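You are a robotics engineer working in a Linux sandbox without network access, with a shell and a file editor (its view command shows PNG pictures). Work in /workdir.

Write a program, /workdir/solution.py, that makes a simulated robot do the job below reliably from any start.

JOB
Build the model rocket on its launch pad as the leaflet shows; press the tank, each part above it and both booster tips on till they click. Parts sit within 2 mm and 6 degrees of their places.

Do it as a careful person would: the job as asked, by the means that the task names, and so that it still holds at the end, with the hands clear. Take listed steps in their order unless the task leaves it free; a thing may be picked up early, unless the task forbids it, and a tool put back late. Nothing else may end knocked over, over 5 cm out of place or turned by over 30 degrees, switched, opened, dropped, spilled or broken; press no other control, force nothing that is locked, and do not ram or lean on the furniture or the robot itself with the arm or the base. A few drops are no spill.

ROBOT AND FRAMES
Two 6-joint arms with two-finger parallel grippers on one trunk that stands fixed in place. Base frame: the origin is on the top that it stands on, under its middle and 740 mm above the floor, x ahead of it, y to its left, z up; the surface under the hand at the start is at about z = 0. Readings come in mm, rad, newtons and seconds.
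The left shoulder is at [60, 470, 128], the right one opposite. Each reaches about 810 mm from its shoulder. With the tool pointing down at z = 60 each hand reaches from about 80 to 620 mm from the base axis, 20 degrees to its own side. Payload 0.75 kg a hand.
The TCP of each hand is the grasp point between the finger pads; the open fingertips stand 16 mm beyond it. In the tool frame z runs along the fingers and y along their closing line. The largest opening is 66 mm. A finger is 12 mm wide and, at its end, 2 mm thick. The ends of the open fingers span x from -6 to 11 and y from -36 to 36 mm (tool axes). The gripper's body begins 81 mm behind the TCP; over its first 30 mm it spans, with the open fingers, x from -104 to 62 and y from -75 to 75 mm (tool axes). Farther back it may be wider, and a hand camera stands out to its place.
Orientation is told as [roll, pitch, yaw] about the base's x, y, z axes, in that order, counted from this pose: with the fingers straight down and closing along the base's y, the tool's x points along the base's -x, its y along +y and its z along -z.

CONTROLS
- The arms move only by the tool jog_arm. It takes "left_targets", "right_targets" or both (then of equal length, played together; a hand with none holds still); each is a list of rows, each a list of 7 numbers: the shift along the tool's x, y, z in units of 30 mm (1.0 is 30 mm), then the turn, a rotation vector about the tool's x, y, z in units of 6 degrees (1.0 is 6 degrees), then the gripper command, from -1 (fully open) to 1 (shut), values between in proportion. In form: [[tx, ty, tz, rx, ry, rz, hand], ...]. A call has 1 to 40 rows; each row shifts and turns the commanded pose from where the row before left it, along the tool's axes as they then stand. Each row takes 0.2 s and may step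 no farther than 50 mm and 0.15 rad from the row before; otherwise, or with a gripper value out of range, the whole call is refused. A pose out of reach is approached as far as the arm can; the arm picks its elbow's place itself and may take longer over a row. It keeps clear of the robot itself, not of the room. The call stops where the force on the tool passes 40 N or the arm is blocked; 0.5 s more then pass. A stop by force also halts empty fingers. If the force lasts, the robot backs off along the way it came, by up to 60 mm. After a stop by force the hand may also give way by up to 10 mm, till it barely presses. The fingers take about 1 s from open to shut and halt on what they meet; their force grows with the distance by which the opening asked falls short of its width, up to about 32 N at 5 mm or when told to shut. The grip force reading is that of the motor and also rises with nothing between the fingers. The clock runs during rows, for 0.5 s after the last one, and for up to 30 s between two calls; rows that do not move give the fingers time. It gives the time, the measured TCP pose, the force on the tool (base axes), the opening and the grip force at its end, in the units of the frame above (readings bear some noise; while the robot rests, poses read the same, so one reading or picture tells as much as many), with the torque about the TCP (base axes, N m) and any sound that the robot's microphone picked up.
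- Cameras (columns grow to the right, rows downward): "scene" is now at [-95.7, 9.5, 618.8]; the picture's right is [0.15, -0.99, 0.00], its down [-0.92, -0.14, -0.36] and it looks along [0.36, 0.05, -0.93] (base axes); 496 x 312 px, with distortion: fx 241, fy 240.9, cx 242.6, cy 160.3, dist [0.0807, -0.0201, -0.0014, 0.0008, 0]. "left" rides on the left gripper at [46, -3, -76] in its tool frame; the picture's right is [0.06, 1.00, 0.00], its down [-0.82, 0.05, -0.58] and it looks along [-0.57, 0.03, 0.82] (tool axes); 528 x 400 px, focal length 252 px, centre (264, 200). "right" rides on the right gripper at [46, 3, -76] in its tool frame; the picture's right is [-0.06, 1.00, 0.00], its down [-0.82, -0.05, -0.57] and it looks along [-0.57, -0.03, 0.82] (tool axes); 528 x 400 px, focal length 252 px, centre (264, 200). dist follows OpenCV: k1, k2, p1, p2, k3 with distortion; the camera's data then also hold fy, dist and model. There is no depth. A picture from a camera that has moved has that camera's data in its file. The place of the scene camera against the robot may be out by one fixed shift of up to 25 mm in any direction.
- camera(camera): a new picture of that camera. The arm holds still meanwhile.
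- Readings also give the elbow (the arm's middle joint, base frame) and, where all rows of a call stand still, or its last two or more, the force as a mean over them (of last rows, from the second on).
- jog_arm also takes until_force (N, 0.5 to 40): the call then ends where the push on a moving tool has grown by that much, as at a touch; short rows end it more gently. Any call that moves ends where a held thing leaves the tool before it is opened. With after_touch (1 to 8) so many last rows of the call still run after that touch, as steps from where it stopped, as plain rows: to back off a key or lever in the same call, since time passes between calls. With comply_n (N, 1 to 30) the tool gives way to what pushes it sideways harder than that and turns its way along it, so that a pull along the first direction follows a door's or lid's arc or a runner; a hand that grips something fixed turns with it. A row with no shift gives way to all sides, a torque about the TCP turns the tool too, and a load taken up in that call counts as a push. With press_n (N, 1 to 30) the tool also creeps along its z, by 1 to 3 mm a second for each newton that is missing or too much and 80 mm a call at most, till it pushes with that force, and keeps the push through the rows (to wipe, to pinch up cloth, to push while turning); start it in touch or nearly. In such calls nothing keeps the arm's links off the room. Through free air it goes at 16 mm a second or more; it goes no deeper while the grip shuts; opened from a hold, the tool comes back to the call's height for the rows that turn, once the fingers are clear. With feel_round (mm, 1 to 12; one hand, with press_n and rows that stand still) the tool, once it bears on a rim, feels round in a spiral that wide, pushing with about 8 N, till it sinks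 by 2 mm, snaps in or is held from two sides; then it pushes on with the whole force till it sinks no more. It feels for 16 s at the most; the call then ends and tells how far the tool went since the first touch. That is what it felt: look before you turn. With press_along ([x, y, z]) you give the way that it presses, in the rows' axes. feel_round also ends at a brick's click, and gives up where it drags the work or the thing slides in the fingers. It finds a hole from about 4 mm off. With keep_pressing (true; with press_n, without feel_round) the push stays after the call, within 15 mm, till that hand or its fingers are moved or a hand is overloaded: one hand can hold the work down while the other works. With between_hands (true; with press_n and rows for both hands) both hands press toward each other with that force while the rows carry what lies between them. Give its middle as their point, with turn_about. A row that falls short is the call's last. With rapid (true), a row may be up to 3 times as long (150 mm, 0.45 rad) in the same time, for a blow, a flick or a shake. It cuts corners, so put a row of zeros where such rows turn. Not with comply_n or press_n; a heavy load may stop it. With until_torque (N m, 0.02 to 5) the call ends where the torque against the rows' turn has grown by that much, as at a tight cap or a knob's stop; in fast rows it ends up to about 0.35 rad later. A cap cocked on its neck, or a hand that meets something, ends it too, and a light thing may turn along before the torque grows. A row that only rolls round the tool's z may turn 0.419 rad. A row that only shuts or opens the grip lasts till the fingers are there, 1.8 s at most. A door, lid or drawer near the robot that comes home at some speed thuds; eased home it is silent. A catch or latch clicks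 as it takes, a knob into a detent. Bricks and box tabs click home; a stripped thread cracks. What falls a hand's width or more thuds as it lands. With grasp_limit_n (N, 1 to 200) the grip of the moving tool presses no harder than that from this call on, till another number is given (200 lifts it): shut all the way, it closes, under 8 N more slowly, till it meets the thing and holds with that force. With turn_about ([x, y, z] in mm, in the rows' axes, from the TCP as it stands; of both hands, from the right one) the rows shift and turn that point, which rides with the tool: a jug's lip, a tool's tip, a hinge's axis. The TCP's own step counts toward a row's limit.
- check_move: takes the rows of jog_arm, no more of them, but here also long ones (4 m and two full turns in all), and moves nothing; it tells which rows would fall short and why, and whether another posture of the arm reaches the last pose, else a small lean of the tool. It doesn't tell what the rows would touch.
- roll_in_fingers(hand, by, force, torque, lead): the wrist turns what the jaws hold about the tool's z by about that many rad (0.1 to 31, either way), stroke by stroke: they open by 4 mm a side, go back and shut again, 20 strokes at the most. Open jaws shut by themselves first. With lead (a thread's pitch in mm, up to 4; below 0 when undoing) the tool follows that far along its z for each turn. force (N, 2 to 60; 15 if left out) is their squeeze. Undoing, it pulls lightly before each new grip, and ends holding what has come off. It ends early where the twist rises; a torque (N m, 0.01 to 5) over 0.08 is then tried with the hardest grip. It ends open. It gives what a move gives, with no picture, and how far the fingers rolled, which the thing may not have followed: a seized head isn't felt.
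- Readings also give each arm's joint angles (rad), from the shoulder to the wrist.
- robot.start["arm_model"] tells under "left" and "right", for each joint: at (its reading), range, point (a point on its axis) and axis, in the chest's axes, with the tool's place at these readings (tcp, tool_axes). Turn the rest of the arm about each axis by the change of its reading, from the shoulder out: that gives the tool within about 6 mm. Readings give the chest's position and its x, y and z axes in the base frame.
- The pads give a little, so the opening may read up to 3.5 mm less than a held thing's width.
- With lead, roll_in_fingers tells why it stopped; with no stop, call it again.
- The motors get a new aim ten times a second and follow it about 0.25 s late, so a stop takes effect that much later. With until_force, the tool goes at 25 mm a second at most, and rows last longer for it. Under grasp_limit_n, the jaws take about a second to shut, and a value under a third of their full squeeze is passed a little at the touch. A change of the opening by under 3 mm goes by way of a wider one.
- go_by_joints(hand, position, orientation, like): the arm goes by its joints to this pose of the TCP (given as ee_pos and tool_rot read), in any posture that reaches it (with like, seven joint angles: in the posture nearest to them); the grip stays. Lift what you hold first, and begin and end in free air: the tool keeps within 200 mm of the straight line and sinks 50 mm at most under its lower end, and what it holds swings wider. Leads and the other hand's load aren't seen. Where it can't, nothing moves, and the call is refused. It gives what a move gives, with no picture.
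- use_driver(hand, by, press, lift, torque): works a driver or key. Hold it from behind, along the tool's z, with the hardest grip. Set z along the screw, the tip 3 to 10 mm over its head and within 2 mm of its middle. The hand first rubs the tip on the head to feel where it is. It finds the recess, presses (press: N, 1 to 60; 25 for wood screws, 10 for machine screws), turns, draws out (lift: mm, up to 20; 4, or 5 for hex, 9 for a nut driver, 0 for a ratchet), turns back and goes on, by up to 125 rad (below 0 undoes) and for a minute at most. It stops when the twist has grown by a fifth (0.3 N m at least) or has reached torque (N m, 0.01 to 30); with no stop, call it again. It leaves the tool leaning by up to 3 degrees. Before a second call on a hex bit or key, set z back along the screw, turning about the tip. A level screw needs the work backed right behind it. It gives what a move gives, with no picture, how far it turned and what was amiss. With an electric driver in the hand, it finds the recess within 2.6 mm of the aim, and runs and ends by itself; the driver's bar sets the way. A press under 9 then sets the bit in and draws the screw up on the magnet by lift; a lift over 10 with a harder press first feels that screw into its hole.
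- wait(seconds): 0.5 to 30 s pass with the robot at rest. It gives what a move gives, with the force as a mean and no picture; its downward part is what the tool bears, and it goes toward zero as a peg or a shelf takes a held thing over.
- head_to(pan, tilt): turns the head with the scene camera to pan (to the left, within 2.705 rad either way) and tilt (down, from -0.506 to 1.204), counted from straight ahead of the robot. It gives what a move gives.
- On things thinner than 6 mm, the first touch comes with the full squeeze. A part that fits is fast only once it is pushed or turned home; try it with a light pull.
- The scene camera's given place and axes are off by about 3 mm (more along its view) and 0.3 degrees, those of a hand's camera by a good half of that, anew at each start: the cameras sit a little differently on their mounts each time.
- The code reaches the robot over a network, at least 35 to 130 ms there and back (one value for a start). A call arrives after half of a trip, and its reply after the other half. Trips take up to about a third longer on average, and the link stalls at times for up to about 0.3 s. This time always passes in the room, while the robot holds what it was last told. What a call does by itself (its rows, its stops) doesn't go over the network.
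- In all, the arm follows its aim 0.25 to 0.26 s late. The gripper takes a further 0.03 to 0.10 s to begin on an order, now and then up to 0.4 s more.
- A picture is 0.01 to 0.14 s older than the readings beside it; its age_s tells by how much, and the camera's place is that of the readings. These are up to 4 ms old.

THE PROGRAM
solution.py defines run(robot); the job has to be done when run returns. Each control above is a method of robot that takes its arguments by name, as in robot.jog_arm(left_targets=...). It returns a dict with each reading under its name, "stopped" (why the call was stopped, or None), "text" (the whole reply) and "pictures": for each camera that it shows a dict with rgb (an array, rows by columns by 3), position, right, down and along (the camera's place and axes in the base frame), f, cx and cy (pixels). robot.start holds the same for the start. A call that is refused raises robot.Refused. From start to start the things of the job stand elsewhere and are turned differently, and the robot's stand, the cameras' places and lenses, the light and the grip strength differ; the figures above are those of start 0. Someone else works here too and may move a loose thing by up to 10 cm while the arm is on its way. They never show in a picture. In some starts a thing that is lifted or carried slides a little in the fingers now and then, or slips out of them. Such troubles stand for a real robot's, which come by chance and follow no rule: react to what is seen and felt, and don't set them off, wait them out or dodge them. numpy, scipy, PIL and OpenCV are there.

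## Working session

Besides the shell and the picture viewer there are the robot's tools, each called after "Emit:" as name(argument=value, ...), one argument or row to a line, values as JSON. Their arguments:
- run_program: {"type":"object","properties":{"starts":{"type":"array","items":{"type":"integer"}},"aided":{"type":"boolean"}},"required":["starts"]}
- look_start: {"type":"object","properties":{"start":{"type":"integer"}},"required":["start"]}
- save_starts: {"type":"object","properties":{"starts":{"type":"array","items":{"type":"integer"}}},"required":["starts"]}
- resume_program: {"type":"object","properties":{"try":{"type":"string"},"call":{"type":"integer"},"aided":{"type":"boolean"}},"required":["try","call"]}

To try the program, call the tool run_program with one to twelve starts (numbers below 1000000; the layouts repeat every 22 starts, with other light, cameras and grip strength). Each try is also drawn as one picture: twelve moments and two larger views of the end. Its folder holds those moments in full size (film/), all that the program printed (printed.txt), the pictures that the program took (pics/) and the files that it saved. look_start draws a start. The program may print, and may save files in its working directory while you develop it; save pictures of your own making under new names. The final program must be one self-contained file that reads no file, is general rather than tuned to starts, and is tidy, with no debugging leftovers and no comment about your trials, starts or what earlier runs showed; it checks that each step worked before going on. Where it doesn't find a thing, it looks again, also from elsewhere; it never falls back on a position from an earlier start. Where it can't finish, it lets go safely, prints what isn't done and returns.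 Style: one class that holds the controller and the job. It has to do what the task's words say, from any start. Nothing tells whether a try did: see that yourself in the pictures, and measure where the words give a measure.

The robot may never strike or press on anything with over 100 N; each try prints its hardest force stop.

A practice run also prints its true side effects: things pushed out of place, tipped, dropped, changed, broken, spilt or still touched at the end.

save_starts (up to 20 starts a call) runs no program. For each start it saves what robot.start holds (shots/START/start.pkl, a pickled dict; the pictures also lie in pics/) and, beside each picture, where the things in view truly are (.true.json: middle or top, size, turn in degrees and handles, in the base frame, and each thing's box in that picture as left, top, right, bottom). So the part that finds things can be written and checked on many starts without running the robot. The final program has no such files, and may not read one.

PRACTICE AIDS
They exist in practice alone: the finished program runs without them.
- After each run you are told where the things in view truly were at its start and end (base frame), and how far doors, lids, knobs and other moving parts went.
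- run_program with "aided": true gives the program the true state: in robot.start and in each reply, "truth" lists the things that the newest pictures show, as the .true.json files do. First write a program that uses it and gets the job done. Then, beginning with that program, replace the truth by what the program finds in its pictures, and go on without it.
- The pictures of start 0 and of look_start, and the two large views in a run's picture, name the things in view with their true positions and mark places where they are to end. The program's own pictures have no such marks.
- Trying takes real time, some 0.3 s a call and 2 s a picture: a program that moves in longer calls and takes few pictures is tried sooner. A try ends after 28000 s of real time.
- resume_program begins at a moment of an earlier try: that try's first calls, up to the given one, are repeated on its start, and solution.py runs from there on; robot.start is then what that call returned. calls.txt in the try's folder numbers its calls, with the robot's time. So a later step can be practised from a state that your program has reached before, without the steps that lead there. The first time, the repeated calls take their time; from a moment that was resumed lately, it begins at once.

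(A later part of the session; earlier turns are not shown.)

```bash
cd /workdir; cat src/f_tables.py src/g_class1.py
```

```text
# --------------------------------------------------------------------------------- clearance

PINCH = np.array([5.0, 0.0, 8.0])        # where the pads hold a part, in the tool frame
BODY_BALLS = np.array([(0, 54, -93, 24), (0, -54, -93, 24), (0, 25, -96, 28), (0, -25, -96, 28), (46, 8, -82, 18),
                       (46, -8, -82, 18), (-50, 0, -109, 16), (-88, 0, -114, 20), (0, 0, -110, 42),
                       (0, 0, -141, 37), (0, 0, -170, 35), (0, 0, -200, 35)], float)
FOREARM_RADIUS = 35


def hand_balls(opening):
    """The gripper as balls (x, y, z, radius) in the tool frame."""
    points = []
    for side in (1, -1):
        end, middle, *root = finger_corners(opening, side)
        points += [*np.linspace(end + 1.5 * UP, middle, 8), *np.linspace(*root, 3)]
    points = np.array(points)
    points = np.vstack([*points, *(points[:, :2] + points[:, 2:]) / 2])
    return np.vstack([np.c_[points, np.zeros(len(points))], BODY_BALLS])


def table_distance(balls):
    """The least height of some balls; bare points, as the fingertips, may go down to the table."""
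    return (balls[:, 2] - balls[:, 3] + 8 * (balls[:, 3] == 0)).min()


def placed(frame, balls):
    return np.c_[apply(frame, balls[:, :3]), balls[:, 3]]


def beyond(*excesses):
    """The distance of points from a solid, given how far they lie outside each of its bounds."""
    return np.linalg.norm(np.maximum(excesses, 0), axis=0) + np.minimum(np.max(excesses, 0), 0)


def robot_distance(balls, shoulders):
    """The least distance of some balls from the camera's mast and head and the bases of the arms."""
    x, y, z, radii = balls.T
    distances = [np.hypot(0.93 * (x - 13 + 0.35 * np.maximum(z - 70, 0)), y) - 20,
                 beyond(np.hypot(x, y) - 55, z - 56), np.linalg.norm([x + 120, y, z - 631], axis=0) - 74]
    for shoulder in shoulders:
        ahead, aside = x - shoulder[0], y - shoulder[1]
        for radius, top in ((114, 89), (59, 136), (45, 175)):
            distances.append(beyond(np.hypot(ahead, aside) - radius, z - top))
        distances.append(beyond(np.abs(ahead + 123) - 72, np.abs(aside) - 66, z - 98))
    return (np.min(distances, 0) - radii).min()


def shape_distance(shape, frame, balls):
    """The least distance between a shape and some balls; far ones count as 50 mm."""
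    local = apply(inverse(frame), balls[:, :3])
    near = np.linalg.norm(local - shape.middle, axis=1) - balls[:, 3] < shape.radius + 50
    if not near.any():
        return 50.0
    return min(((local[near] @ solid[:, :3].T + solid[:, 3]).max(1) - balls[near, 3]).min() for solid in shape.solids)


# ----------------------------------------------------------------------------------- the job

def describe(width, hold, turns, symmetry, base, seats, entry, clicks):
    """How a part is gripped and where it goes.

    width: across the fingers; hold: the point to pinch; turns: the hand's turns about the part
    (degrees) with their costs; symmetry: in how many turns it looks the same; base: what it goes
    on; seats: its frames on the pad; entry: how far above its seat it first meets the base;
    clicks: whether it is pressed on.
    """
    return Record(width=width, hold=hold, turns=turns, symmetry=symmetry, base=base, seats=seats, entry=entry,
                  clicks=clicks, leans=dict.fromkeys((0, 10, -10, 20, -20, 30, -30, 40, 50, 60), 0), pinch=PINCH,
                  landings=[0])


def describe_fallen(kind, tilts, steady, hinge=(1, 0, 0), **changes):
    """How a part that has fallen over may lie, and how it is then gripped to stand it up.

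    tilts: its rests, as turns about the hinge; steady: from what tilt it drops back onto its
    foot (degrees). Failing that, it is first laid down in a handier way.
    """
    part = Record(**vars(PARTS[kind]) | dict(turns={0: 0}, symmetry=1 if kind == "fin" else ROUND) | changes)
    part.kind, part.leans, part.landings = kind, {}, [*range(0, steady + 1, 5), 90]
    part.rests = [resting(SHAPES[kind], rot(np.multiply(hinge, tilt * DEG))) for tilt in tilts]
    for lean, side in product((*range(35, 65, 5), *range(70, 141, 10)), (1, -1)):
        rest = landing(part, SHAPES[kind], inverse(grasp_frame(part, min(part.turns), side * (lean + 1))))
        part.leans[side * lean] = max(lean - 40, 0) / 8 + 4 * is_fallen(rest)
    return part


def grasp_frame(part, turn, lean):
    """The tool in the part's frame; a positive lean brings the camera's side down."""
    turned = rot(UP * turn * DEG) @ rot((0, -lean * DEG, 0)) @ TOOL_DOWN
    return pose(turned, part.hold) @ shift(-np.array(part.pinch))


def is_fallen(frame):
    return frame[2, 2] < 0.5


def resting(shape, turn):
    """The frame of a shape that is turned like this and set on the table, its middle over the origin."""
    return pose(turn, (*-turn[:2] @ shape.middle, -(shape.corners @ turn[2]).min()))


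def landing(part, shape, grip):
    """How a held part is to meet the table: as near to upright as leaves room for the hand."""
    hinge = -grip[1, :3] * np.sign(grip[0, 2])
    for tilt in part.landings:
        rest = resting(shape, rot(hinge * tilt * DEG))
        tool = rest @ inverse(grip)
        if tool[2, 2] < -0.55 and table_distance(placed(tool, hand_balls(part.width + 12))) > 6:
            break
    return rest


ROUND = 24
PARTS = {
    "tail": describe(52, (0, 0, 38), {0: 0, 90: 0, 20: 1, 70: 1, 110: 1, 160: 1}, 2, "pad", [upright(z=16)], 19, False),
    "fin": describe(5, (24, 0, 30), {0: 0, 180: 3}, 1, "tail",
                    [upright(yaw=yaw * DEG) @ shift((16.95, 0, 22)) for yaw in (45, 135, 225, 315)], 54, False),
    "tank": describe(52, (0, 0, 34), {90: 0, 60: 2, 120: 2, 30: 4, 150: 4}, 2, "tail", [upright(z=76)], 11.8, True),
    "booster": describe(27, (0, 0, 79), {0: 0}, ROUND, "tank", [upright(x, 0, 29.8) for x in (RING, -RING)], 70, False),
    "tip": describe(27, (0, 0, 11), {0: 0}, ROUND, "booster", [upright(x, 0, 117.8) for x in (RING, -RING)], 8.3, True),
    "adapter": describe(52, (0, 0, 11.5), {0: 0}, ROUND, "tank", [upright(z=134)], 9, True),
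    "upper stage": describe(38, (0, 0, 20), {0: 0}, ROUND, "adapter", [upright(z=156)], 9, True),
    "nose": describe(38, (0, 0, 12.5), {0: 0}, ROUND, "upper stage", [upright(z=196)], 9, True),
}
PARTS["fin"].leans |= {-10: 2, -20: 1.5, -30: 1.5}       # these hide the foot of its bar from the camera
FALLEN = [
    describe_fallen("tail", (90, 180), 20),
    describe_fallen("fin", (90, -90), 0, width=50, hold=(25, 0, 12), pinch=(5.5, 0, 14.5), turns={90: 0, 270: 0}),
    describe_fallen("fin", (-90,), 10, (0, 1, 0), hold=(26, 0, 24), turns={0: 0, 180: 0}),
    describe_fallen("fin", (137,), 40, (0, 1, 0), width=10, hold=(3, 0, 24), turns={0: 0, 180: 0}),
    describe_fallen("tank", (90, 180), 20, hold=(0, 0, 40)),
    describe_fallen("booster", (87,), 0),
    describe_fallen("tip", (104,), 25),
    describe_fallen("adapter", (120, 137, 180), 45, hold=(0, 0, 7)),
    describe_fallen("upper stage", (90, 180), 20),
    describe_fallen("nose", (102,), 20),
]
ROUND_KINDS = [kind for kind, each in PARTS.items() if each.symmetry == ROUND]
SCENE_SLOTS = slice(36, 39)              # the filter holds 18 errors of each arm, then this camera's shift
TABLE_AREA = (-130, 520, -480, 480)
SCENE_ORDER = ("leaflet", "pad", "tank", "rack", "tail", "stand", "booster", "booster",
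               "upper stage", "nose", "adapter", "tip", "tip")
SCENE_TURNS = {"leaflet": range(-48, 49, 4), "tank": range(0, 180, 12), "stand": range(0, 180, 12),
               "rack": range(0, 360, 8), "fin": range(0, 360, 15)}
SWEEP = [(x, y) for y in (0, 180, -180, 340, -340) for x in (290, 90)]
FREE_SPOTS = [upright(x, y) for x in range(90, 391, 50) for y in range(-270, 271, 45)]
ASIDES = [np.zeros(3)] * 2 + [rot(UP * turn * DEG) @ (1.8, 0, 0) for turn in (0, 180, 90, 270)]
CARRYING_HEIGHT = 110                    # clears the tallest loose part, wherever it has been put
REGRIP_COST = 8
ATTEMPTS = 20


def all_rests(thing):
    return [resting(thing.shape, np.eye(3))] + [rest for way in FALLEN if way.kind == thing.kind for rest in way.rests]


def handling(thing):
    """The description of a part that suits the way in which it rests."""
    if not is_fallen(thing.frame):
        return PARTS[thing.kind]
    return max((way for way in FALLEN if way.kind == thing.kind),
               key=lambda way: max(rest[2, :3] @ thing.frame[2, :3] for rest in way.rests))


def turned_frames(count):
    return [upright(yaw=2 * np.pi * index / count) for index in range(count)]


def slack(thing, frame):
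    """How far a part that has fallen may be from this rest, as a covariance about its origin."""
    lever = carried_to(-frame[:3, :3] @ thing.shape.middle)
    roll = np.r_[0, 0, 0, frame[:3, 2]] * {"tail": 0.5, "tank": 0.15}.get(thing.kind, 0)
    return (lever @ variances(0, 0, 2.5, 0.06, 0.06, 0.05) @ lever.T + np.outer(roll, roll)) * is_fallen(frame)


def middle_of(thing):
    return apply(thing.frame, thing.shape.middle)


def top_of(thing):
    return apply(thing.frame, thing.shape.corners)[:, 2].max()


def heading(tool):
    return np.arctan2(-tool[0, 1], tool[1, 1])


class RocketBuilder:
    """Drives the two arms, keeps track of the things on the table, and builds the rocket."""

    def __init__(self, robot):
        self.robot = robot
        self.setbacks = (RuntimeError, ValueError, cv2.error, robot.Refused)
        self.readings = dict(robot.start)
        self.heard = ""
        self.arms = [self.new_arm(hand, 18 * index) for index, hand in enumerate(("left", "right"))]
        offsets = np.array([0.9, 1.0, 1.0, 2.0, 2.0, 1.5]) * DEG
        flex = np.array([0.01, 1.5, 2.0, 8.0, 8.0, 0.01]) * DEG
        mount = np.array([1.5, 1.5, 1.5, 0.4 * DEG, 0.4 * DEG, 0.4 * DEG])
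        self.covariance = variances(*offsets, *flex, *mount, *offsets, *flex, *mount, 14, 14, 14)
        self.scene, self.scene_shift = None, np.zeros(3)
        self.things, self.mounted = [], []
        added = {kind: self.add_thing(kind) for kind in SCENE_ORDER}
        for place in RACK_PLACES:
            self.add_thing("fin", added["rack"], place)
        self.rocket = added["pad"]

    def new_arm(self, hand, slot):
        model, chest = self.readings["arm_model"][hand], np.array(self.readings["chest position"])
        _, shoulder, elbow, _, wrist, _ = np.array(model["point"])[JOINTS] + chest
        tool = read_frame(self.readings, hand)
        arm = Record(hand=hand, slots=slice(slot, slot + 18), shoulder=shoulder,
                     lengths=[length(elbow - shoulder), length(wrist - elbow), length(model["tcp"] + chest - wrist)],
                     limits=(np.array(model["range"])[JOINTS] + (0.05, -0.05)).T, errors=np.zeros(18),
                     camera=inverse(tool) @ camera_frame(self.readings["pictures"][hand]), off_centre=0.0,
                     direction=np.zeros(6), bias=np.zeros(6), push=0, command=tool, opening=FULL_OPENING,
                     held=None, grip=None, first_grip=None, parked=False, calibrated=False, mishaps=[])
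        arm.joints = arm.goal = backward(arm, tool)[0]
        return arm

    # ------------------------------------------------------------------------ moving the arms

    def call(self, control, **arguments):
        """Runs a control of the robot and takes in its readings."""
        reply = getattr(self.robot, control)(**arguments)
        self.readings.update(reply)
        self.heard += reply["text"]
        for arm in self.arms:
            joints = backward(arm, read_frame(self.readings, arm.hand))[0]
            drift = np.r_[np.zeros(12), np.full(3, 0.5), np.full(3, 0.002)] ** 2 * length(joints - arm.joints)
            self.covariance[arm.slots, arm.slots] += np.diag(drift)
            arm.joints = joints
            if self.holds_something(arm):
                arm.held.frame = self.tool(arm) @ arm.grip
        return reply

    def tool(self, arm):
        return true_tool(arm, arm.joints)[0]

    def width(self, arm):
        return self.readings[f"{arm.hand}_grip_width"]

    def holds_something(self, arm):
        return arm.held is not None and self.width(arm) > 0.4 * arm.held.part.width

    def send(self, arm, frames):
        """Commands these tool frames in turn; tells whether the arm got through them all."""
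        steps = [arm.command]
        for frame in frames:
            start, twist = steps[-1], twist_between(steps[-1], frame)
            pieces = int(max(length(twist[:3]) / 48, length(twist[3:]) / 0.145)) + 1
            steps += [nudge(start, twist * (piece + 1) / pieces) for piece in range(pieces)]
        rows, arm.command = jog_rows(steps, arm.opening), steps[-1]
        for first in range(0, len(rows), 40):
            reply = self.call("jog_arm", **{f"{arm.hand}_targets": rows[first:first + 40]})
            if reply["stopped"] or "out of reach" in reply["text"]:
                self.get_in_step(arm)
                return False
        return True

    def get_in_step(self, arm):
        """Gives the robot an absolute aim; its aim is unknown at the start and wherever it fell short."""
        arm.bias, arm.direction, arm.push, arm.goal = np.zeros(6), np.zeros(6), 0, arm.joints
        arm.command = forward(arm, motor_aim(arm, arm.joints, arm.direction))[0]
        try:
            self.call("go_by_joints", hand=arm.hand, position=arm.command[:3, 3].tolist(),
                      orientation=Rotation.from_matrix(arm.command[:3, :3] @ TOOL_DOWN).as_euler("xyz").tolist(),
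                      like=list(self.readings[f"{arm.hand}_joint angles"]))
        except self.robot.Refused:
            arm.command = read_frame(self.readings, arm.hand)

    def follow(self, arm, legs, step=35):
        """Moves along legs (lists of joint readings), easing into and out of each."""
        frames = []
        for leg in legs:
            leg = np.vstack([arm.goal, np.clip(leg, *arm.limits)])
            tools = [forward(arm, joints)[0] for joints in leg]
            twists = [twist_between(a, b) for a, b in zip(tools, tools[1:])]
            effort = np.cumsum([0] + [max(length(t[:3]) / step, length(t[3:]) / 0.125, 1e-6) for t in twists])
            speeds = np.ones(int(effort[-1]) + 2)
            speeds[0], speeds[-2:] = 0.6, (0.7, 0.3)
            for progress in np.cumsum(speeds) / speeds.sum() * effort[-1]:
                joints = np.array([np.interp(progress, effort, column) for column in leg.T])
                arm.direction = np.clip(arm.direction + (joints - arm.goal) / 0.0015, -1, 1)
                arm.goal = joints
                frames.append(forward(arm, motor_aim(arm, joints, arm.direction))[0])
        arm.parked = False
        if not self.send(arm, frames):
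            arm.mishaps.append(legs[-1][-1])
            raise RuntimeError(f"the {arm.hand} arm stopped short")
        arm.goal = arm.joints

    def trim(self, arm, target):
        """Learns how far the joints fell short of a frame, so that the next move makes up for it."""
        short = joints_for(arm, target)[0] - arm.joints
        arm.bias = np.clip(arm.bias + 0.6 * np.abs(arm.direction) * short, -LARGEST_BIAS, LARGEST_BIAS)
        arm.direction[short * arm.direction < -0.003] = 0

    def line(self, arm, start, end):
        """Joint readings along a straight move of the tool."""
        twist = twist_between(start, end)
        count = int(max(length(twist[:3]) / 20, length(twist[3:]) / 0.15)) + 1
        return [joints_for(arm, nudge(start, twist * (index + 1) / count))[0] for index in range(count)]

    def glide(self, arm, target, step=20):
        self.follow(arm, [self.line(arm, self.tool(arm), target)], step)

    def lift(self, arm, height):
        self.glide(arm, shift(UP * height) @ self.tool(arm))
        self.get_in_step(arm)

    def miss(self, arm, target, point=PINCH):
        return apply(self.tool(arm), point) - apply(target, point)

    def settle(self, arm, target, tolerance, point=PINCH):
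        """Glides to a frame and corrects till a point of the tool is that close sideways."""
        for _ in range(5):
            self.glide(arm, target, step=15)
            self.trim(arm, target)
            miss = self.miss(arm, target, point)
            if length(miss[:2]) < tolerance and abs(miss[2]) < tolerance + 1:
                break

    def press(self, arm, force):
        """Presses the held part straight down; no force leaves it at rest where it has got to."""
        if not (force and arm.push):
            arm.goal = arm.joints
        arm.push, arm.direction = force, np.zeros(6)
        aim = forward(arm, motor_aim(arm, arm.goal, arm.direction))[0]
        return self.send(arm, [nudge(arm.command, twist_between(arm.command, aim) / 2), aim])

    def set_opening(self, arm, opening):
        arm.opening = min(opening, FULL_OPENING)
        if not any(self.send(arm, [arm.command] * 2) for _ in range(3)):
            raise RuntimeError(f"the {arm.hand} fingers were stopped")

    # ------------------------------------------------------------------------- keeping clear

    def clearance(self, arm, joints, opening, load=np.zeros((0, 3))):
        """The least distance from the arm and its load (points in the tool frame) to the room.

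        Nearness to the robot itself counts half, as the arm stops short of that by itself.
        """
        tool, places, _ = forward(arm, joints + arm.errors[:6])
        hand = placed(tool, np.vstack([hand_balls(opening), np.pad(load, ((0, 0), (0, 1)))]))
        forearm = np.c_[np.linspace(places[2], places[4], 10), np.full(10, FOREARM_RADIUS)]
        own = min(robot_distance(hand, [each.shoulder for each in self.arms]), robot_distance(forearm, []))
        return min(table_distance(hand), np.interp(own, (-90, 10, 22), (-43, 7, 22)),
                   *(shape_distance(thing.shape, thing.frame, np.vstack([hand, forearm]))
                     for thing in self.things if thing is not arm.held))

    def within_limits(self, arm, joints):
        return (joints > arm.limits[0]).all() and (joints < arm.limits[1]).all() and joints[4] > SAFE_WRIST_BEND

    def passable(self, arm, legs):
        """Asks the robot whether the arm gets along these legs without meeting the robot itself."""
        path = np.clip(np.vstack(legs), *arm.limits)[::-1]
        frames = [forward(arm, motor_aim(arm, joints, 0))[0] for joints in path[::len(path) // 40 + 1]]
        rows = jog_rows([arm.command] + frames[::-1], arm.opening)
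        return "fall short" not in self.robot.check_move(**{f"{arm.hand}_targets": rows})["text"]

    def route(self, arm, target):
        """The way up, across and down to a frame, as low as keeps the arm and its load clear."""
        load = apply(arm.grip, arm.held.shape.corners[::2]) if arm.held else PINCH[None]
        start, routes = self.tool(arm), []
        high = max(start[2, 3], target[2, 3])
        if length(start[:2, 3] - target[:2, 3]) > 100:
            high = max(high, CARRYING_HEIGHT - (load @ start[2, :3]).min())
        for level in (high, high + 40, high + 90, max(high, 150) + 140):
            ends = [shift(UP * (level - frame[2, 3])) @ frame for frame in (start, target)]
            first, last = (np.clip(joints_for(arm, frame)[0], *arm.limits) for frame in ends)
            drawn_in = np.r_[(first[0] + last[0]) / 2, -0.35, 1.75, 0, 1.7, (first[5] + last[5]) / 2]
            for corners in ([first, last], [first, drawn_in, last])[:2 if level > high else 1]:
                across = np.vstack([np.linspace(a, b, int(np.abs(b - a).dot((20, 15, 15, 3, 8, 3))) + 2)[1:]
                                    for a, b in zip(corners, corners[1:])])
                rise, fall = self.line(arm, start, ends[0]), self.line(arm, ends[1], target)
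                gaps = [self.clearance(arm, joints, arm.opening, load) for joints in (rise[-1], *across)]
                detour = level - high + 60 * (len(corners) - 2)
                legs = [rise, across, fall][int(level < start[2, 3] + 1):2 + int(level > target[2, 3] + 1)]
                free = self.passable(arm, legs)
                routes.append(Record(legs=legs, free=free, merit=min(*gaps, 22) - detour / 40 - 18 * (not free)))
            if max(route.merit for route in routes) >= 22 - (level + 40 - high) / 40:
                break
        return max(routes, key=lambda route: route.merit)

    def travel(self, arm, target):
        self.follow(arm, self.route(arm, target).legs)

    def back_off(self, arm):
        """Takes a step to the side with most room, for a hand that is too near to the robot to rise."""
        tool = self.tool(arm)
        legs = [self.line(arm, tool, shift(apply(turned, (25, 0, 5))) @ tool) for turned in turned_frames(8)]
        merits = [self.clearance(arm, leg[-1], arm.opening) + 40 * self.passable(arm, [leg]) for leg in legs]
        self.follow(arm, [legs[np.argmax(merits)]])

    def park(self, arm):
        """Takes the hand out of the way and out of the scene camera's view of the table."""
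        if not arm.parked:
            place = pose(TOOL_DOWN, (arm.shoulder[0] + 230, arm.shoulder[1], 240))
            route = self.route(arm, place)
            if not route.free and not self.passable(arm, route.legs[:1]):
                self.back_off(arm)
                route = self.route(arm, place)
            self.follow(arm, route.legs)
            arm.parked = True
        if arm.held and not self.holds_something(arm):
            thing, arm.held = arm.held, None
            thing.frame, thing.lost, thing.tumbled = upright(*thing.frame[:2, 3]), True, True
        if not arm.held and arm.opening < FULL_OPENING:
            self.set_opening(arm, FULL_OPENING)
```

```bash
cd /workdir; cat src/g_class2.py src/g_class3.py
```

```text
    # ------------------------------------------------------------------ keeping track of things

    def add_thing(self, kind, holder=None, place=None):
        """A thing that is yet to be found; a fin has the rack as its holder, and its place there."""
        size = len(self.covariance)
        self.covariance = np.pad(self.covariance, (0, 6))
        self.things.append(Record(kind=kind, shape=SHAPES[kind], part=PARTS.get(kind), slots=slice(size, size + 6),
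                                  frame=shift((-1000, 0, 0)), holder=holder, place=place, lost=holder is None,
                                  seen=False, tumbled=False, seat=None, not_at=[]))
        return self.things[-1]

    def looks(self, thing):
        """The shape by which a thing is found."""
        members = [(each.shape, each.place) for each in self.things if each.holder is thing]
        if members:
            return joined([(thing.shape, np.eye(4))] + members)
        return LEAFLET_FOOT if thing.kind == "leaflet" else thing.shape

    def others(self, thing):
        return [each for each in self.things if each is not thing and each.holder is not thing and not each.lost]

    def place_roughly(self, thing, frame, spread, turn, anchor=slice(0, 0), lever=np.zeros((6, 0))):
        """Forgets a thing's place but for this frame, whose error may follow that of an anchor."""
        thing.frame, thing.lost = frame, False
        self.covariance[thing.slots] = lever @ self.covariance[anchor]
        self.covariance[:, thing.slots] = self.covariance[thing.slots].T.copy()
        self.covariance[thing.slots, thing.slots] = lever @ self.covariance[anchor, anchor] @ lever.T
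        self.covariance[thing.slots, thing.slots] += slack(thing, frame)
        self.loosen(thing, (spread, spread, 2.5 if thing.kind == "booster" else 0.4, 0.004, 0.004, turn))
        for each in self.things:
            if each.holder is thing:
                self.place_on(each, thing, each.place)

    def place_on(self, thing, base, place):
        lever = carried_to(base.frame[:3, :3] @ place[:3, 3])
        self.place_roughly(thing, base.frame @ place, 1.5, 0.02, base.slots, lever)

    def loosen(self, thing, spreads):
        self.covariance[thing.slots, thing.slots] += variances(*spreads)

    def relative_jacobian(self, arm, thing):
        """How the filter's errors move a thing as the arm's camera sees it."""
        tool, jacobian = true_tool(arm, arm.joints)
        result = np.zeros((6, len(self.covariance)))
        result[:, arm.slots] = -carried_to(thing.frame[:3, 3] - tool[:3, 3]) @ jacobian
        result[:, thing.slots] = np.eye(6)
        return result

    def relative_covariance(self, arm, thing):
        jacobian = self.relative_jacobian(arm, thing)
        return jacobian @ self.covariance @ jacobian.T + variances(0.8, 0.8, 0.8, 0.007, 0.007, 0.01)

    def absorb(self, arm, thing, fit):
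        """Updates the arms' errors and the things' places with an edge fit."""
        jacobian = self.relative_jacobian(arm, thing)
        lever = carried_to(fit.frame[:3, 3] - apply(fit.frame, thing.shape.middle))
        floor = lever @ variances(0.35, 0.35, 0.5, 0.008, 0.008, 0.008) @ lever.T
        soften = np.linalg.inv(np.eye(6) + fit.information @ floor)
        information = soften @ fit.information
        pull = information @ twist_between(thing.frame, fit.frame) + soften @ fit.pull
        cross = self.covariance @ jacobian.T
        gain = cross @ np.linalg.inv(np.eye(6) + information @ jacobian @ cross)
        change = gain @ pull
        self.covariance -= gain @ information @ cross.T
        self.covariance = (self.covariance + self.covariance.T) / 2
        self.scene_shift = self.scene_shift + change[SCENE_SLOTS]
        for each in self.arms:
            each.errors = each.errors + change[each.slots]
        for each in self.things:
            each.frame = nudge(each.frame, change[each.slots])
        thing.seen, thing.lost, thing.not_at = True, False, []

    # ------------------------------------------------------------------------- the hand cameras

    def hand_view(self, arm):
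        picture = self.call("camera", camera=arm.hand)["pictures"][arm.hand]
        return make_view(picture, self.tool(arm) @ arm.camera)

    def aim_view(self, arm, view, target):
        """Places the view by the newest estimates and lists what may hide the target in it."""
        tool = self.tool(arm)
        view.frame = tool @ arm.camera
        if arm.held:
            arm.held.frame = tool @ arm.grip
        view.blockers = [(fingers_shape(self.width(arm)), tool, 2.0)]
        view.blockers += [(thing.shape, thing.frame, 1.0) for thing in self.others(target)
                          if length(thing.frame[:2, 3] - target.frame[:2, 3]) < 150]

    def locate(self, arm, view, thing, radius=0):
        """Finds a thing in the view, where it was or within a radius; tells whether that worked."""
        self.aim_view(arm, view, thing)
        shape, covariance, fits = self.looks(thing), self.relative_covariance(arm, thing), []
        if covariance[5, 5] < 0.2 ** 2 or thing.kind in ROUND_KINDS:
            fits.append(best_fit(view, shape, thing.frame, covariance))
        if radius and not any(is_good(view, shape, fit, 0.8 if thing.tumbled else 0.65) for fit in fits):
            wide = covariance + variances(4, 4, 0, 0, 0, 0)
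            wide[5], wide[:, 5], wide[5, 5] = 0, 0, 0.12 ** 2
            for start in self.guesses(view, thing, radius):
                fits.append(best_fit(view, shape, start, wide + slack(thing, start)))
                if is_good(view, shape, fits[-1], 0.8):
                    break
        fits = [fit for fit in fits if is_good(view, shape, fit, 0.55)]
        if not fits:
            return False
        best = max(fits, key=lambda fit: fit.score - length(fit.frame[:2, 3] - thing.frame[:2, 3]) / 1500
                   - 0.1 * (thing.seen and not thing.tumbled) * abs(yaw_between(thing.frame, fit.frame)))
        twist = twist_between(thing.frame, best.frame)
        if length(twist[3:]) > 0.3 or twist[:2] @ np.linalg.solve(covariance[:2, :2], twist[:2]) > 14:
            moved = twist_between(best.expected, best.frame) * (1, 1, 0, 0, 0, 1)
            self.place_roughly(thing, nudge(best.expected, moved), 40, 0.5)
        self.absorb(arm, thing, best)
        return True

    def guesses(self, view, thing, radius):
        """Frames near a thing's last place where the colours suit it, in each way that it may rest."""
        shape, others, (x, y, _) = self.looks(thing), self.others(thing), middle_of(thing)
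        masks = without(view, [other for other in others
                               if other.kind not in (thing.kind, "rack", "stand") or other.holder and thing.tumbled])
        masks["black"] = np.maximum(masks["black"], 0.75 * masks["grey"])
        area = (x - radius, x + radius, y - radius, y + radius)
        for rest in all_rests(thing) if thing.tumbled else [thing.frame]:
            turns, frames = turned_frames(24 if thing.kind in SCENE_TURNS or is_fallen(rest) else 1), []
            for score, frame in colour_search(view, masks, shape, [turned @ rest for turned in turns], area):
                centre = apply(frame, shape.middle)
                taken = any(other.kind == thing.kind and length(middle_of(other) - centre) < 22 for other in others)
                if score > 0.3 and not taken and length(centre[:2] - (x, y)) < 1.4 * radius:
                    frames.append(frame)
            if thing.kind in ("pad", "tail") and not is_fallen(rest):
                yaws = sorted(range(-80, 81, 20), key=abs)
                yield from (frame @ upright(yaw=yaw * DEG) for frame in frames[:1] for yaw in yaws)
            else:
                yield from frames[:8 if is_fallen(rest) else 4]

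    def overview(self, arm, thing, distance, yaw):
        """Goes to the least awkward frame from which the camera sees a thing from that far."""
        options = []
        for turn in (0, 0.5, -0.5, 1.2, -1.2):
            for lean in (0, 15, 30, 45, -15):
                axes = rot(UP * (yaw + turn)) @ rot((0, -lean * DEG, 0)) @ TOOL_DOWN
                sight = axes @ rot((0, -25 * DEG, 0)) @ UP
                tool = pose(axes, middle_of(thing) - distance * sight - axes @ arm.camera[:3, 3])
                cost = self.reach_cost(arm, tool, 0) + 2 * abs(turn)
                if cost < np.inf:
                    cost += max(20 - self.clearance(arm, joints_for(arm, tool)[0], arm.opening), 0) ** 2 / 15
                options.append((cost, tool))
        for cost, tool in sorted(options, key=lambda option: option[0])[:8]:
            route = cost < 15 and self.route(arm, tool)
            if route and route.free:
                self.follow(arm, route.legs)
                return True
        return False

    def find(self, arm, thing, yaw):
        """Looks for a thing from near by, then from higher up and from other sides; a fin first in its rack."""
        for again, (distance, turn) in enumerate(((210, 0), (310, 0), (270, 1.3), (270, -1.3))):
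            target = thing.holder or thing
            if self.overview(arm, target, distance, yaw + turn):
                view = self.hand_view(arm)
                if self.locate(arm, view, target, 130):
                    if target is thing or self.locate(arm, view, thing):
                        return
                    if again:
                        target, thing.holder = thing, None
                target.tumbled = target.part is not None
        target.lost = True
        target.not_at.append(middle_of(target)[:2])
        raise RuntimeError(f"the {target.kind} is not to be seen")

    def calibrate(self, arm):
        """Looks at the pad from three sides, which shows the errors of the arm's joints."""
        toward = self.rocket.frame[:2, 3] - arm.shoulder[:2]
        self.loosen(self.rocket, (6, 6, 0, 0, 0, 0))
        for turn in (0.0, -1.3, 1.3):
            self.find(arm, self.rocket, np.arctan2(toward[1], toward[0]) + turn)
        arm.calibrated = True
        self.park(arm)

    def check_grip(self, arm, view):
        """Measures how the held part sits in the fingers; tells whether it shows there."""
        thing, tool = arm.held, self.tool(arm)
        self.aim_view(arm, view, thing)
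        del view.blockers[1:]

        def fit_from(swing, *spreads):
            grip = pose(rot((0, swing, 0)), PINCH) @ shift(-PINCH) @ arm.first_grip
            lever = carried_to(tool[:3, :3] @ (grip[:3, 3] - PINCH)) @ np.kron(np.eye(2), tool[:3, :3])
            return best_fit(view, thing.shape, tool @ grip, lever @ variances(*spreads) @ lever.T)

        firm = fit_from(0, 1.2, 1.8, 1.2, 0.012, 0.02, 0.03)
        swings = (0,) if firm.score > 0.6 else (0, 0.3, -0.3, 0.6, -0.6)
        slid = max((fit_from(swing, 4, 1.8, 6, 0.02, 0.15, 0.05) for swing in swings), key=lambda fit: fit.score)
        fit = slid if slid.score > firm.score + 0.05 else firm
        if fit.score < 0.5 or fit.matched < 12:
            return False
        thing.frame, arm.grip = fit.frame, inverse(tool) @ fit.frame
        arm.off_centre = np.clip(apply(arm.grip, thing.part.hold)[1], -3, 3)
        if fit is slid:
            arm.first_grip = arm.grip
        return True

    def refit(self, arm, view, member):
        """Fits one mounted part by itself, as it has some play on its seat."""
        self.aim_view(arm, view, self.rocket)
        view.blockers += [(SHAPES[each.kind], self.rocket.frame @ each.frame, 0.3)
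                          for each in self.mounted if each is not member]
        shape = SHAPES[member.kind]
        fit = best_fit(view, shape, self.rocket.frame @ member.frame, variances(0.8, 0.8, 0.3, 0.003, 0.003, 0.02))
        if is_good(view, shape, fit, 0.55):
            frame = inverse(self.rocket.frame) @ fit.frame
            member.frame = upright(*frame[:2, 3], member.seat[2, 3], yaw_between(np.eye(4), frame))

    # ------------------------------------------------------------------------- the scene camera

    def scene_view(self):
        """A picture of the scene camera, with all but the table masked out."""
        picture = self.call("camera", camera="scene")["pictures"]["scene"]
        view = make_view(picture, shift(self.scene_shift) @ camera_frame(picture))
        masks = colour_masks(view)
        table = cv2.erode((masks["table"] > 0.5).astype(np.uint8), np.ones((5, 5)))
        on_table = np.zeros(table.shape, np.float32)
        fill_outline(on_table, cv2.findNonZero(table), 1)
        for mask in masks.values():
            mask *= cv2.dilate(on_table, np.ones((5, 5)))
        return view

    def survey(self):
        """Parks the arms, and finds with the scene camera what is lost or has left its place."""
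        for arm in self.arms:
            self.park(arm)
        view = self.scene_view()
        changed = changes(view, self.scene or view)
        vacated = changed & (colour_masks(view)["table"] > 0.5)
        for thing in self.things:
            covered = covered_by(view, [thing])
            if thing.lost or not thing.holder and (vacated & covered).sum() > 0.3 * covered.sum():
                self.seek(view, thing, 1 - 0.4 * ~changed if self.scene else 1)
        self.scene = view

    def seek(self, view, thing, weights):
        """Places a thing where the scene camera shows it, or else where a hand is to look next."""
        shape, last = self.looks(thing), middle_of(thing)[:2]
        rest = upright(yaw=yaw_between(np.eye(4), thing.frame))
        rests = [upright(yaw=turn * DEG) @ rest for turn in SCENE_TURNS.get(thing.kind, (0,))]
        found = colour_search(view, without(view, self.others(thing), weights), shape, rests, TABLE_AREA)
        if thing.lost:
            frames = [frame for score, frame in found[:3 * len(rests)] if score > 0.15]
            frames += [shift((x, y, 0)) @ rest for x, y in ([] if thing.seat is None else [last]) + SWEEP]
            frames = [frame for frame in frames
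                      if all(length(apply(frame, shape.middle)[:2] - place) > 50 for place in thing.not_at)]
        else:
            frames = [frame for score, frame in found[:1]
                      if score > 0.4 and 20 < length(apply(frame, shape.middle)[:2] - last) < 140]
        for frame in frames[:1]:
            sight = frame[:3, 3] - view.frame[:3, 3]
            lever = np.zeros((6, 3))
            lever[:2] = np.c_[np.eye(2), -sight[:2] / sight[2]]
            self.place_roughly(thing, frame, 7, 0.08 if thing.kind in ("rack", "tank") else 0.5, SCENE_SLOTS, lever)

    # -------------------------------------------------------------------------------- planning

    def reach_cost(self, arm, tool, rise):
        """The strain of holding the tool here and `rise` above, or infinity if out of reach."""
        joints, spare = backward(arm, tool)
        above, spare_above = backward(arm, shift(UP * rise) @ tool)
        spare = min(spare, spare_above)
        if spare < 8 or not (self.within_limits(arm, joints) and self.within_limits(arm, above)):
            return np.inf
        slant = np.arccos(np.clip(-tool[2, 2], -1, 1))
        mishaps = sum(np.abs(joints - earlier).max() < 0.22 for earlier in arm.mishaps)
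        return (2 * max(1 - spare / 70, 0) ** 2 + 0.08 * joints[5] ** 2 + 3 * max(abs(joints[5]) - 2.7, 0)
                + 2.5 * slant ** 2 + 0.5 * joints[3] ** 2 + 3 * mishaps)

    def sight_cost(self, arm, tool, station):
        """The drawback of having the station's landmark beyond the upper edge of the hand's picture."""
        _, down, along = apply(inverse(shift(UP * station.rise) @ tool @ arm.camera), station.landmark)
        return 80 * max(np.arctan2(-down, along) - 0.67, 0)

    def best_turn(self, arm, station, grasp, bound=np.inf):
        """Of the turns that a station allows, the best to hold a part in: (cost, the part's frame)."""
        frames = [station.frame @ turned for turned in turned_frames(station.turns * (bound > 0))]
        costs = [self.reach_cost(arm, each @ grasp, station.rise) for each in frames]
        if station.landmark is not None:
            costs = [cost + self.sight_cost(arm, each @ grasp, station) for cost, each in zip(costs, frames)]
        best = (np.inf, None)
        for index in np.argsort(costs):
            if costs[index] >= min(best[0], bound):
                break
            tools = [shift(UP * up) @ frames[index] @ grasp for up in (0, station.rise / 2)]
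            gap = min(self.clearance(arm, joints_for(arm, tool)[0], station.opening) for tool in tools)
            cost = costs[index] + max(7 - gap, 0) ** 2 / 8 + 3 * max(2 - gap, 0)
            if cost < best[0]:
                best = (cost, frames[index])
        return best

    def table_station(self, part, frame):
        opening = min(part.width + 20, FULL_OPENING)
        return Record(frame=frame, turns=part.symmetry, rise=40, opening=opening, landmark=None)

    def seat_station(self, part, seat):
        frame, top = self.rocket.frame @ seat, apply(self.rocket.frame, UP * self.rocket.shape.height)
        return Record(frame=frame, turns=part.symmetry, rise=part.entry + 15, opening=part.width + 10, landmark=top)

    def best_grasp(self, part, stations, arms, bound=np.inf):
        """The arm and grasp that serve all stations best; the grasp is told for the first one."""
        best = Record(cost=np.inf)
        for lean, arm, turn in product(part.leans, arms, part.turns):
            grasp, cost, frames = grasp_frame(part, turn, lean), part.turns[turn] + part.leans[lean], []
            for station in stations:
                strain, frame = self.best_turn(arm, station, grasp, bound - cost)
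                cost, frames = cost + strain, frames + [frame]
                if cost >= bound:
                    break
            else:
                best, bound = Record(cost=cost, arm=arm, grasp=inverse(stations[0].frame) @ frames[0] @ grasp), cost
        return best

    def plan_for(self, thing, seat, arms):
        """The best way to take a part to a seat: in one go, or else by way of a new grip."""
        standing, fallen, thing.part = PARTS[thing.kind], is_fallen(thing.frame), handling(thing)
        source, goal = self.table_station(thing.part, thing.frame), self.seat_station(standing, seat)
        plan, regrip = Record(cost=np.inf) if fallen else self.best_grasp(standing, [source, goal], arms), False
        if plan.cost > REGRIP_COST:
            first = self.best_grasp(thing.part, [source], arms)
            first.cost += REGRIP_COST + self.best_grasp(standing, [goal], self.arms).cost
            if first.cost < plan.cost:
                plan, regrip = first, True
        plan.thing, plan.seat, plan.regrip = thing, seat, regrip
        return plan

    def plan(self, kind):
        """The next part of a kind with its seat, chosen so that the others can follow."""
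        things = [thing for thing in self.things if thing.kind == kind]
        seats = [seat for seat in PARTS[kind].seats if not any(np.allclose(seat, each.seat) for each in self.mounted)]
        plans = [[self.plan_for(thing, seat, self.arms) for seat in seats] for thing in things]
        rows, columns = linear_sum_assignment([[min(plan.cost, 1e3) for plan in row] for row in plans])
        return min((plans[row][column] for row, column in zip(rows, columns)),
                   key=lambda plan: (plan.thing.seat is None, plan.cost))

    def free_spot(self, arm):
        """The tool frame that puts the held part on a clear spot, turned to suit the next grip."""
        thing, standing, best = arm.held, PARTS[arm.held.kind], (np.inf, None)
        rest = landing(thing.part, thing.shape, arm.grip)
        wanted = self.best_grasp(standing, [self.seat_station(standing, thing.seat)], self.arms)
        for spot, turned in product(FREE_SPOTS, turned_frames(ROUND)):
            frame, cost = spot @ turned @ rest, length((spot - self.rocket.frame)[:2, 3]) / 150
            station = Record(frame=frame, turns=1, rise=40, opening=thing.part.width + 12, landmark=None)
            cost += self.best_turn(arm, station, inverse(arm.grip), best[0] - cost)[0]
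            if cost < best[0]:
                balls = np.pad(apply(frame, thing.shape.corners), ((0, 0), (0, 1)))
                room = min(shape_distance(each.shape, each.frame, balls) for each in self.things if each is not thing)
                cost += max(35 - room, 0) ** 2 / 50
            if cost < best[0] and is_fallen(rest):
                cost += self.best_grasp(thing.part, [self.table_station(thing.part, frame)], [arm], best[0] - cost).cost
            elif cost < best[0] and wanted.cost < np.inf:
                station = self.table_station(standing, spot @ turned @ resting(thing.shape, np.eye(3)))
                cost += self.best_turn(wanted.arm, station, wanted.grasp, best[0] - cost)[0]
            if cost < best[0]:
                best = (cost, frame @ inverse(arm.grip))
        if best[1] is None:
            raise RuntimeError(f"there is no place to put the {thing.kind} down")
        return best[1]
```

```bash
cd /workdir; ls runs | tail -30; ls runs/026_start67 runs/026_start67/film; cat dev/calls.py; cat dev/harness.py; cat dev/build.sh; cat dev/show.py
```

```text
021_start66
021_start70
021_start72
022_start56
023_start35
023_start46
023_start49
023_start54
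023_start55
023_start61
023_start62
023_start63
023_start75
023_start78
023_start80
023_start94
024_start35
025_start35
026_start102
026_start67
026_start68
026_start69
026_start73
026_start74
026_start79
026_start81
026_start82
026_start83
026_start88
026_start92
runs/026_start67:
calls.txt
film
film.png
log.pkl
pics
printed.txt
solution.py
state_107.pkl
state_145.pkl
state_182.pkl
state_225.pkl
state_264.pkl
state_3.pkl
state_302.pkl
state_338.pkl
state_374.pkl
state_410.pkl
state_451.pkl
state_495.pkl
state_59.pkl
trace.txt

runs/026_start67/film:
00_0s.png
01_55s.png
02_130s.png
03_204s.png
04_301s.png
05_535s.png
06_630s.png
07_781s.png
08_887s.png
09_992s.png
10_1152s.png
11_1231s.png
# calls.py RUN a b : prints calls a..b
import pickle,sys,glob,numpy as np
np.set_printoptions(suppress=True,precision=2,linewidth=200)
log=pickle.load(open(glob.glob(f'/workdir/runs/{sys.argv[1]}/log.pkl')[0],'rb'))
a,b=int(sys.argv[2]),int(sys.argv[3])
for e in log:
    if e[0]=='call' and a<=e[1]<=b:
        k,d=e[3],e[4]
        h='left' if 'left_targets' in k or k.get('hand')=='left' or k.get('camera')=='left' else 'right'
        rows=k.get(h+'_targets')
        print(e[1],e[2],h,len(rows) if rows else '', 't',d.get('time'),d.get(h+'_ee_pos'),'F',d.get(h+'_wrist_force'),'w',d.get(h+'_grip_width'),d.get(h+'_gripper_force'),np.array(d.get(h+'_joint angles',[])))
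        if '-t' in sys.argv: print(d['text'])


# ======== dev harness (not part of the final program)
import pickle as _pk, time as _time, traceback as _tb, copy as _copy, os as _os
np.set_printoptions(suppress=True, linewidth=200, precision=2)
_LOG = []; _N = [0]; _F = open("trace.txt", "w", buffering=1); _T = [0.0]
def note(*a): print(f"[{_N[0]} t{_T[0]:.0f}]", *a, file=_F)
_print = print
def print(*a, **k):
    if "file" in k: return _print(*a, **k)
    note(*a)
    if not str(a[0]).startswith(" "): _print(*a)
class _Proxy:
    def __init__(s, r): s._r = r; s.start = r.start; s.Refused = r.Refused
    def __getattr__(s, name):
        def f(**k):
            try: o = getattr(s._r, name)(**k)
            except s._r.Refused as e:
                _N[0] += 1; note("REFUSED", name, str(e)[:300]); raise
            _N[0] += 1; _T[0] = o.get("time", _T[0])
            if name == "check_move":
                if "fall short" in o["text"]: note("  check_move", o["text"][:200])
                return o
            d = dict(o)
            if "pictures" in d: d["pictures"] = {c: {**p, "rgb": cv2.imencode(".png", p["rgb"])[1]} for c, p in d["pictures"].items()}
            _LOG.append(("call", _N[0], name, k, d))
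            extra = [l for l in o["text"].split("\n") if any(w in l for w in ("heard", "out of reach", "stopp", "left the", "slip"))]
            if o.get("truth") and name == "camera":
                _LOG.append(("truth", _N[0], o["truth"]))
                if k["camera"] == "scene":
                    for t in o["truth"]:
                        if t.get("tilt", 0) > 3: note("   TRUTH", t["name"], t["centre"], "tilt", t["tilt"], "yaw", t["yaw"])
            if o.get("stopped") or extra: note("!", name, o.get("stopped"), [l[:250] for l in extra])
            return o
        return f
_C = []; _is_good = is_good; _best_fit = best_fit
def best_fit(view, shape, expected, covariance):
    fit = _best_fit(view, shape, expected, covariance)
    _C.append(f"{fit.score:.2f}/{fit.matched:.0f}/{colour_share(view, shape, fit.frame):.2f}"); return fit
def _deg(T): return np.r_[T[:3, 3], rotvec(T[:3, :3]) / DEG].round(1)
class _Dev(RocketBuilder):
    def _rec(s, what, arm, view, thing, ok, **k):
        _LOG.append(("fit", _N[0], what, dict(kind=thing.kind, mounted=[(m.kind, m.frame.copy()) for m in s.mounted], frame=thing.frame.copy(), cam=s.tool(arm) @ arm.camera, tool=s.tool(arm), hand=arm.hand, width=s.width(arm), ok=ok, joints=arm.joints, errors=arm.errors, fit=s.__dict__.get("_fit"), cam0=view.frame.copy(), held=None if arm.held is None else (arm.held.kind, arm.grip.copy()), **k)))
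    def absorb(s, arm, thing, fit):
        s._fit = fit; s._inn = twist_between(thing.frame, fit.frame) * [1, 1, 1, 1 / DEG, 1 / DEG, 1 / DEG]
        RocketBuilder.absorb(s, arm, thing, fit)
    def locate(s, arm, view, thing, *a, **k):
        _C.clear(); s._inn = None; t = _time.process_time(); before = thing.frame
        ok = RocketBuilder.locate(s, arm, view, thing, *a, **k)
        note("  locate", arm.hand[0], thing.kind, ok, middle_of(thing).round(1), "tilt %.0f az %.0f yaw %.0f" % (np.arccos(min(thing.frame[2, 2], 1)) / DEG, np.arctan2(thing.frame[1, 2], thing.frame[0, 2]) / DEG * is_fallen(thing.frame), yaw_between(np.eye(4), thing.frame) / DEG), "moved %.1f" % length(thing.frame[:3, 3] - before[:3, 3]), "inn", None if s._inn is None else s._inn.round(1), *(_C[:5] if len(_C) < 6 else [c[2:4] for c in _C]), "best %.2f" % s._fit.score if ok else "", "%.1fs" % (_time.process_time() - t))
        s._rec("locate", arm, view, thing, ok); return ok
    def check_grip(s, arm, view, *a, **k):
        _C.clear(); thing = arm.held; g = arm.grip
        ok = RocketBuilder.check_grip(s, arm, view, *a, **k)
        h = PARTS[thing.kind].hold
        note("  grip", thing.kind, ok, "w", s.width(arm), "hold", (apply(arm.grip, h) - PINCH).round(1), "axis", (arm.grip[:2, 2] / DEG).round(1), "chg", (apply(arm.grip, (0, 0, 0)) - apply(g, (0, 0, 0))).round(1), (rotvec(arm.grip[:3, :3] @ g[:3, :3].T) / DEG).round(1), *_C)
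        s._rec("grip", arm, view, thing, ok); return ok
    def settle(s, arm, target, tolerance, point=PINCH):
        n = _N[0]; r = RocketBuilder.settle(s, arm, target, tolerance, point)
        note("  settle", tolerance, _N[0] - n, (apply(s.tool(arm), point) - apply(target, point)).round(1), "bias", (arm.bias * 1000).round()); return r
    def height_over(s, arm, seat):
        m = s.miss(arm, s.tool_over(arm, seat, 0), arm.grip[:3, 3])
        if s.__dict__.get("_last") != _N[0]: note("  ins", arm.held.kind, arm.push, m.round(1), (twist_between(s.tool_over(arm, seat, 0), s.tool(arm))[3:] / DEG).round(1), s.readings[f"{arm.hand}_wrist_force"])
        s._last = _N[0]; return RocketBuilder.height_over(s, arm, seat)
    def enter(s, arm, seat, aside):
        note(" enter", arm.held.kind, aside); s._seat = seat; return RocketBuilder.enter(s, arm, seat, aside)
    def click_home(s, arm, seat):
        r = RocketBuilder.click_home(s, arm, seat); note(" click", arm.held.kind, r, "%.1f" % s.height_over(arm, seat)); return r
    def slide_home(s, arm, seat):
        r = RocketBuilder.slide_home(s, arm, seat); note(" slide", arm.held.kind, r, "%.1f" % s.height_over(arm, seat)); return r
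    def inspect(s, arm, thing, seat):
        try: return RocketBuilder.inspect(s, arm, thing, seat)
        finally: note(" inspect", thing.kind, (twist_between(s.rocket.frame @ seat, thing.frame) * [1, 1, 1, 1 / DEG, 1 / DEG, 1 / DEG]).round(1))
    def seek(s, view, thing, *a):
        lost, b = thing.lost, middle_of(thing); RocketBuilder.seek(s, view, thing, *a)
        note(" seek", thing.kind, "lost" if lost else "vacated", b.round(), "->", middle_of(thing).round(), "yaw %.0f" % (yaw_between(np.eye(4), thing.frame) / DEG))
    def set_down(s, arm):
        note(" set_down", arm.held.kind); return RocketBuilder.set_down(s, arm)
    def free_spot(s, arm):
        r = landing(arm.held.part, arm.held.shape, arm.grip); note(" landing tilt %.0f lean %.0f" % (np.arccos(min(r[2, 2], 1)) / DEG, np.arctan2(-arm.grip[0, 2], -arm.grip[2, 2]) / DEG)); return RocketBuilder.free_spot(s, arm)
    def plan(s, kind, *a, **k):
        t = _time.process_time(); p = RocketBuilder.plan(s, kind, *a, **k)
        if p.cost < np.inf: note("plan", kind, p.arm.hand, "cost %.1f" % p.cost, "at", p.thing.frame[:3, 3].round(), "lean", round(np.arctan2(-p.grasp[2, 0], -p.grasp[2, 2]) / DEG), "regrip" * p.regrip, "%.1fs" % (_time.process_time() - t))
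        else: note("plan", kind, "inf")
        return p
    def _dump(s):
        st = {k: v for k, v in s.__dict__.items() if k not in ("robot", "readings", "setbacks") and not k.startswith("_")}
        if s.scene: st["scene"] = Record(image=s.scene.image.astype(np.float16))
        _pk.dump(st, open(f"state_{_N[0]}.pkl", "wb"))
    def survey(s):
        if not any(a.held for a in s.arms) and s.__dict__.get("_dumped") != _N[0]: s._dump()
        s._dumped = _N[0]; return RocketBuilder.survey(s)
    def mount(s, kind, *a, **k):
        note("==== step", len(s.mounted), kind, "cpu %.0f" % _time.process_time())
        return RocketBuilder.mount(s, kind, *a, **k)
def run(robot):
    cv2.setNumThreads(1); r = _Proxy(robot)
    if RESUME:
        b = _Dev.__new__(_Dev); b.__dict__.update(_pk.load(open(f"/workdir/runs/{RESUME[0]}/state_{RESUME[1]}.pkl", "rb"))); b.robot = r; b.setbacks = (RuntimeError, ValueError, cv2.error, r.Refused); _N[0] = RESUME[1]
        b.readings = {}
        for e in _pk.load(open(f"/workdir/runs/{RESUME[0]}/log.pkl", "rb")):
            if e[0] == "call" and e[1] <= RESUME[1]: b.readings.update(e[4])
        _LOG.append(("call", _N[0], "resume", {}, {k: v for k, v in b.readings.items() if k != "pictures"}))
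        if b.scene: b.scene.image = b.scene.image.astype(np.float32)
        for t in b.things: t.part = PARTS.get(t.kind)
        for t in b.things: t.shape = joined([(SHAPES["pad"], np.eye(4))] + [(SHAPES[m.kind], m.frame) for m in b.mounted]) if t is b.rocket and b.mounted else SHAPES[t.kind]
    else: b = _Dev(r)
    try:
        if RESUME:
            all(b.mount(k) for k in [k for k, p in PARTS.items() for _ in p.seats][len(b.mounted):]); [b.withdraw(a) for a in b.arms]
        else: b.build()
    except Exception: note(_tb.format_exc()); _print(_tb.format_exc()[-150:])
    finally:
        note("errors", *[(a.errors * np.r_[np.full(12, 1 / DEG), 1, 1, 1, np.full(3, 1 / DEG)]).round(1) for a in b.arms], "cpu %.0f" % _time.process_time())
        _pk.dump(_LOG, open("log.pkl", "wb"))
#!/bin/bash
# usage: build.sh final | dev [run call]
cd /workdir
cat src/*.py > solution.py
if [ "$1" != final ]; then
  if [ -n "$2" ]; then echo "RESUME = ('$2', $3)" >> solution.py; else echo "RESUME = None" >> solution.py; fi
  cat dev/harness.py >> solution.py
  [ -f dev/extra.py ] && cat dev/extra.py >> solution.py
fi
python -c "import ast;ast.parse(open('solution.py').read())" && wc -l solution.py
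# show.py RUN n1 n2 ... : pictures of these calls with the fitted models drawn
from util import *
def load(run):
    return pickle.load(open(glob.glob(f'/workdir/runs/{run}*/log.pkl')[0],'rb'))
def picture(log,n):
    for e in log:
        if e[0]=='call' and e[1]==n and e[4].get('pictures'):
            c=e[3].get('camera') or list(e[4]['pictures'])[0]
            p=dict(e[4]['pictures'][c]); p['rgb']=cv2.imdecode(p['rgb'],1); return p
def shape_of(d):
    if d['kind']=='pad': return joined([(SHAPES['pad'],np.eye(4))]+[(SHAPES[m[0]],m[1]) for m in d['mounted']])
    return SHAPES[d['kind']]
if __name__=='__main__':
    args=[a for a in sys.argv[2:] if a[0]!='-']; flags=[a for a in sys.argv[2:] if a[0]=='-']
    ims=[];labs=[]; run=sys.argv[1]; log=load(run)
    for a in args:
        if ':' in a: run,a=a.split(':'); log=load(run)
        n=int(a); p=picture(log,n); fits=[e[3] for e in log if e[0]=='fit' and e[1]==n]
        v=make_view(p,fits[-1]['cam'] if fits else camera_frame(p)); v.image=p['rgb'].astype(np.float32)
        items=[(shape_of(d),d['frame']) for d in fits]
        if fits: v.blockers=[(fingers_shape(fits[-1]['width']),fits[-1]['tool'],0)]
        h,w=v.image.shape[:2]
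        if '-raw' in flags or not items: im=np.ascontiguousarray(p['rgb'][::-1,::-1,::-1]) if fits else p['rgb'][...,::-1]
        else: im=draw(v,items,box=None if '-z' in flags else (0,0,w,h),z=4 if '-z' in flags else 2)
        ims.append(im); labs.append(f"{n} "+' '.join(f"{d['kind']}:{d['ok']}" for d in fits))
    cols=1 if len(ims)==1 else 2 if len(ims)<=4 else 3 if len(ims)<=9 else 4
    tile(ims,'/workdir/pics/show.png',cols,{1:1056,2:700,3:528,4:400}[cols],labs)
```

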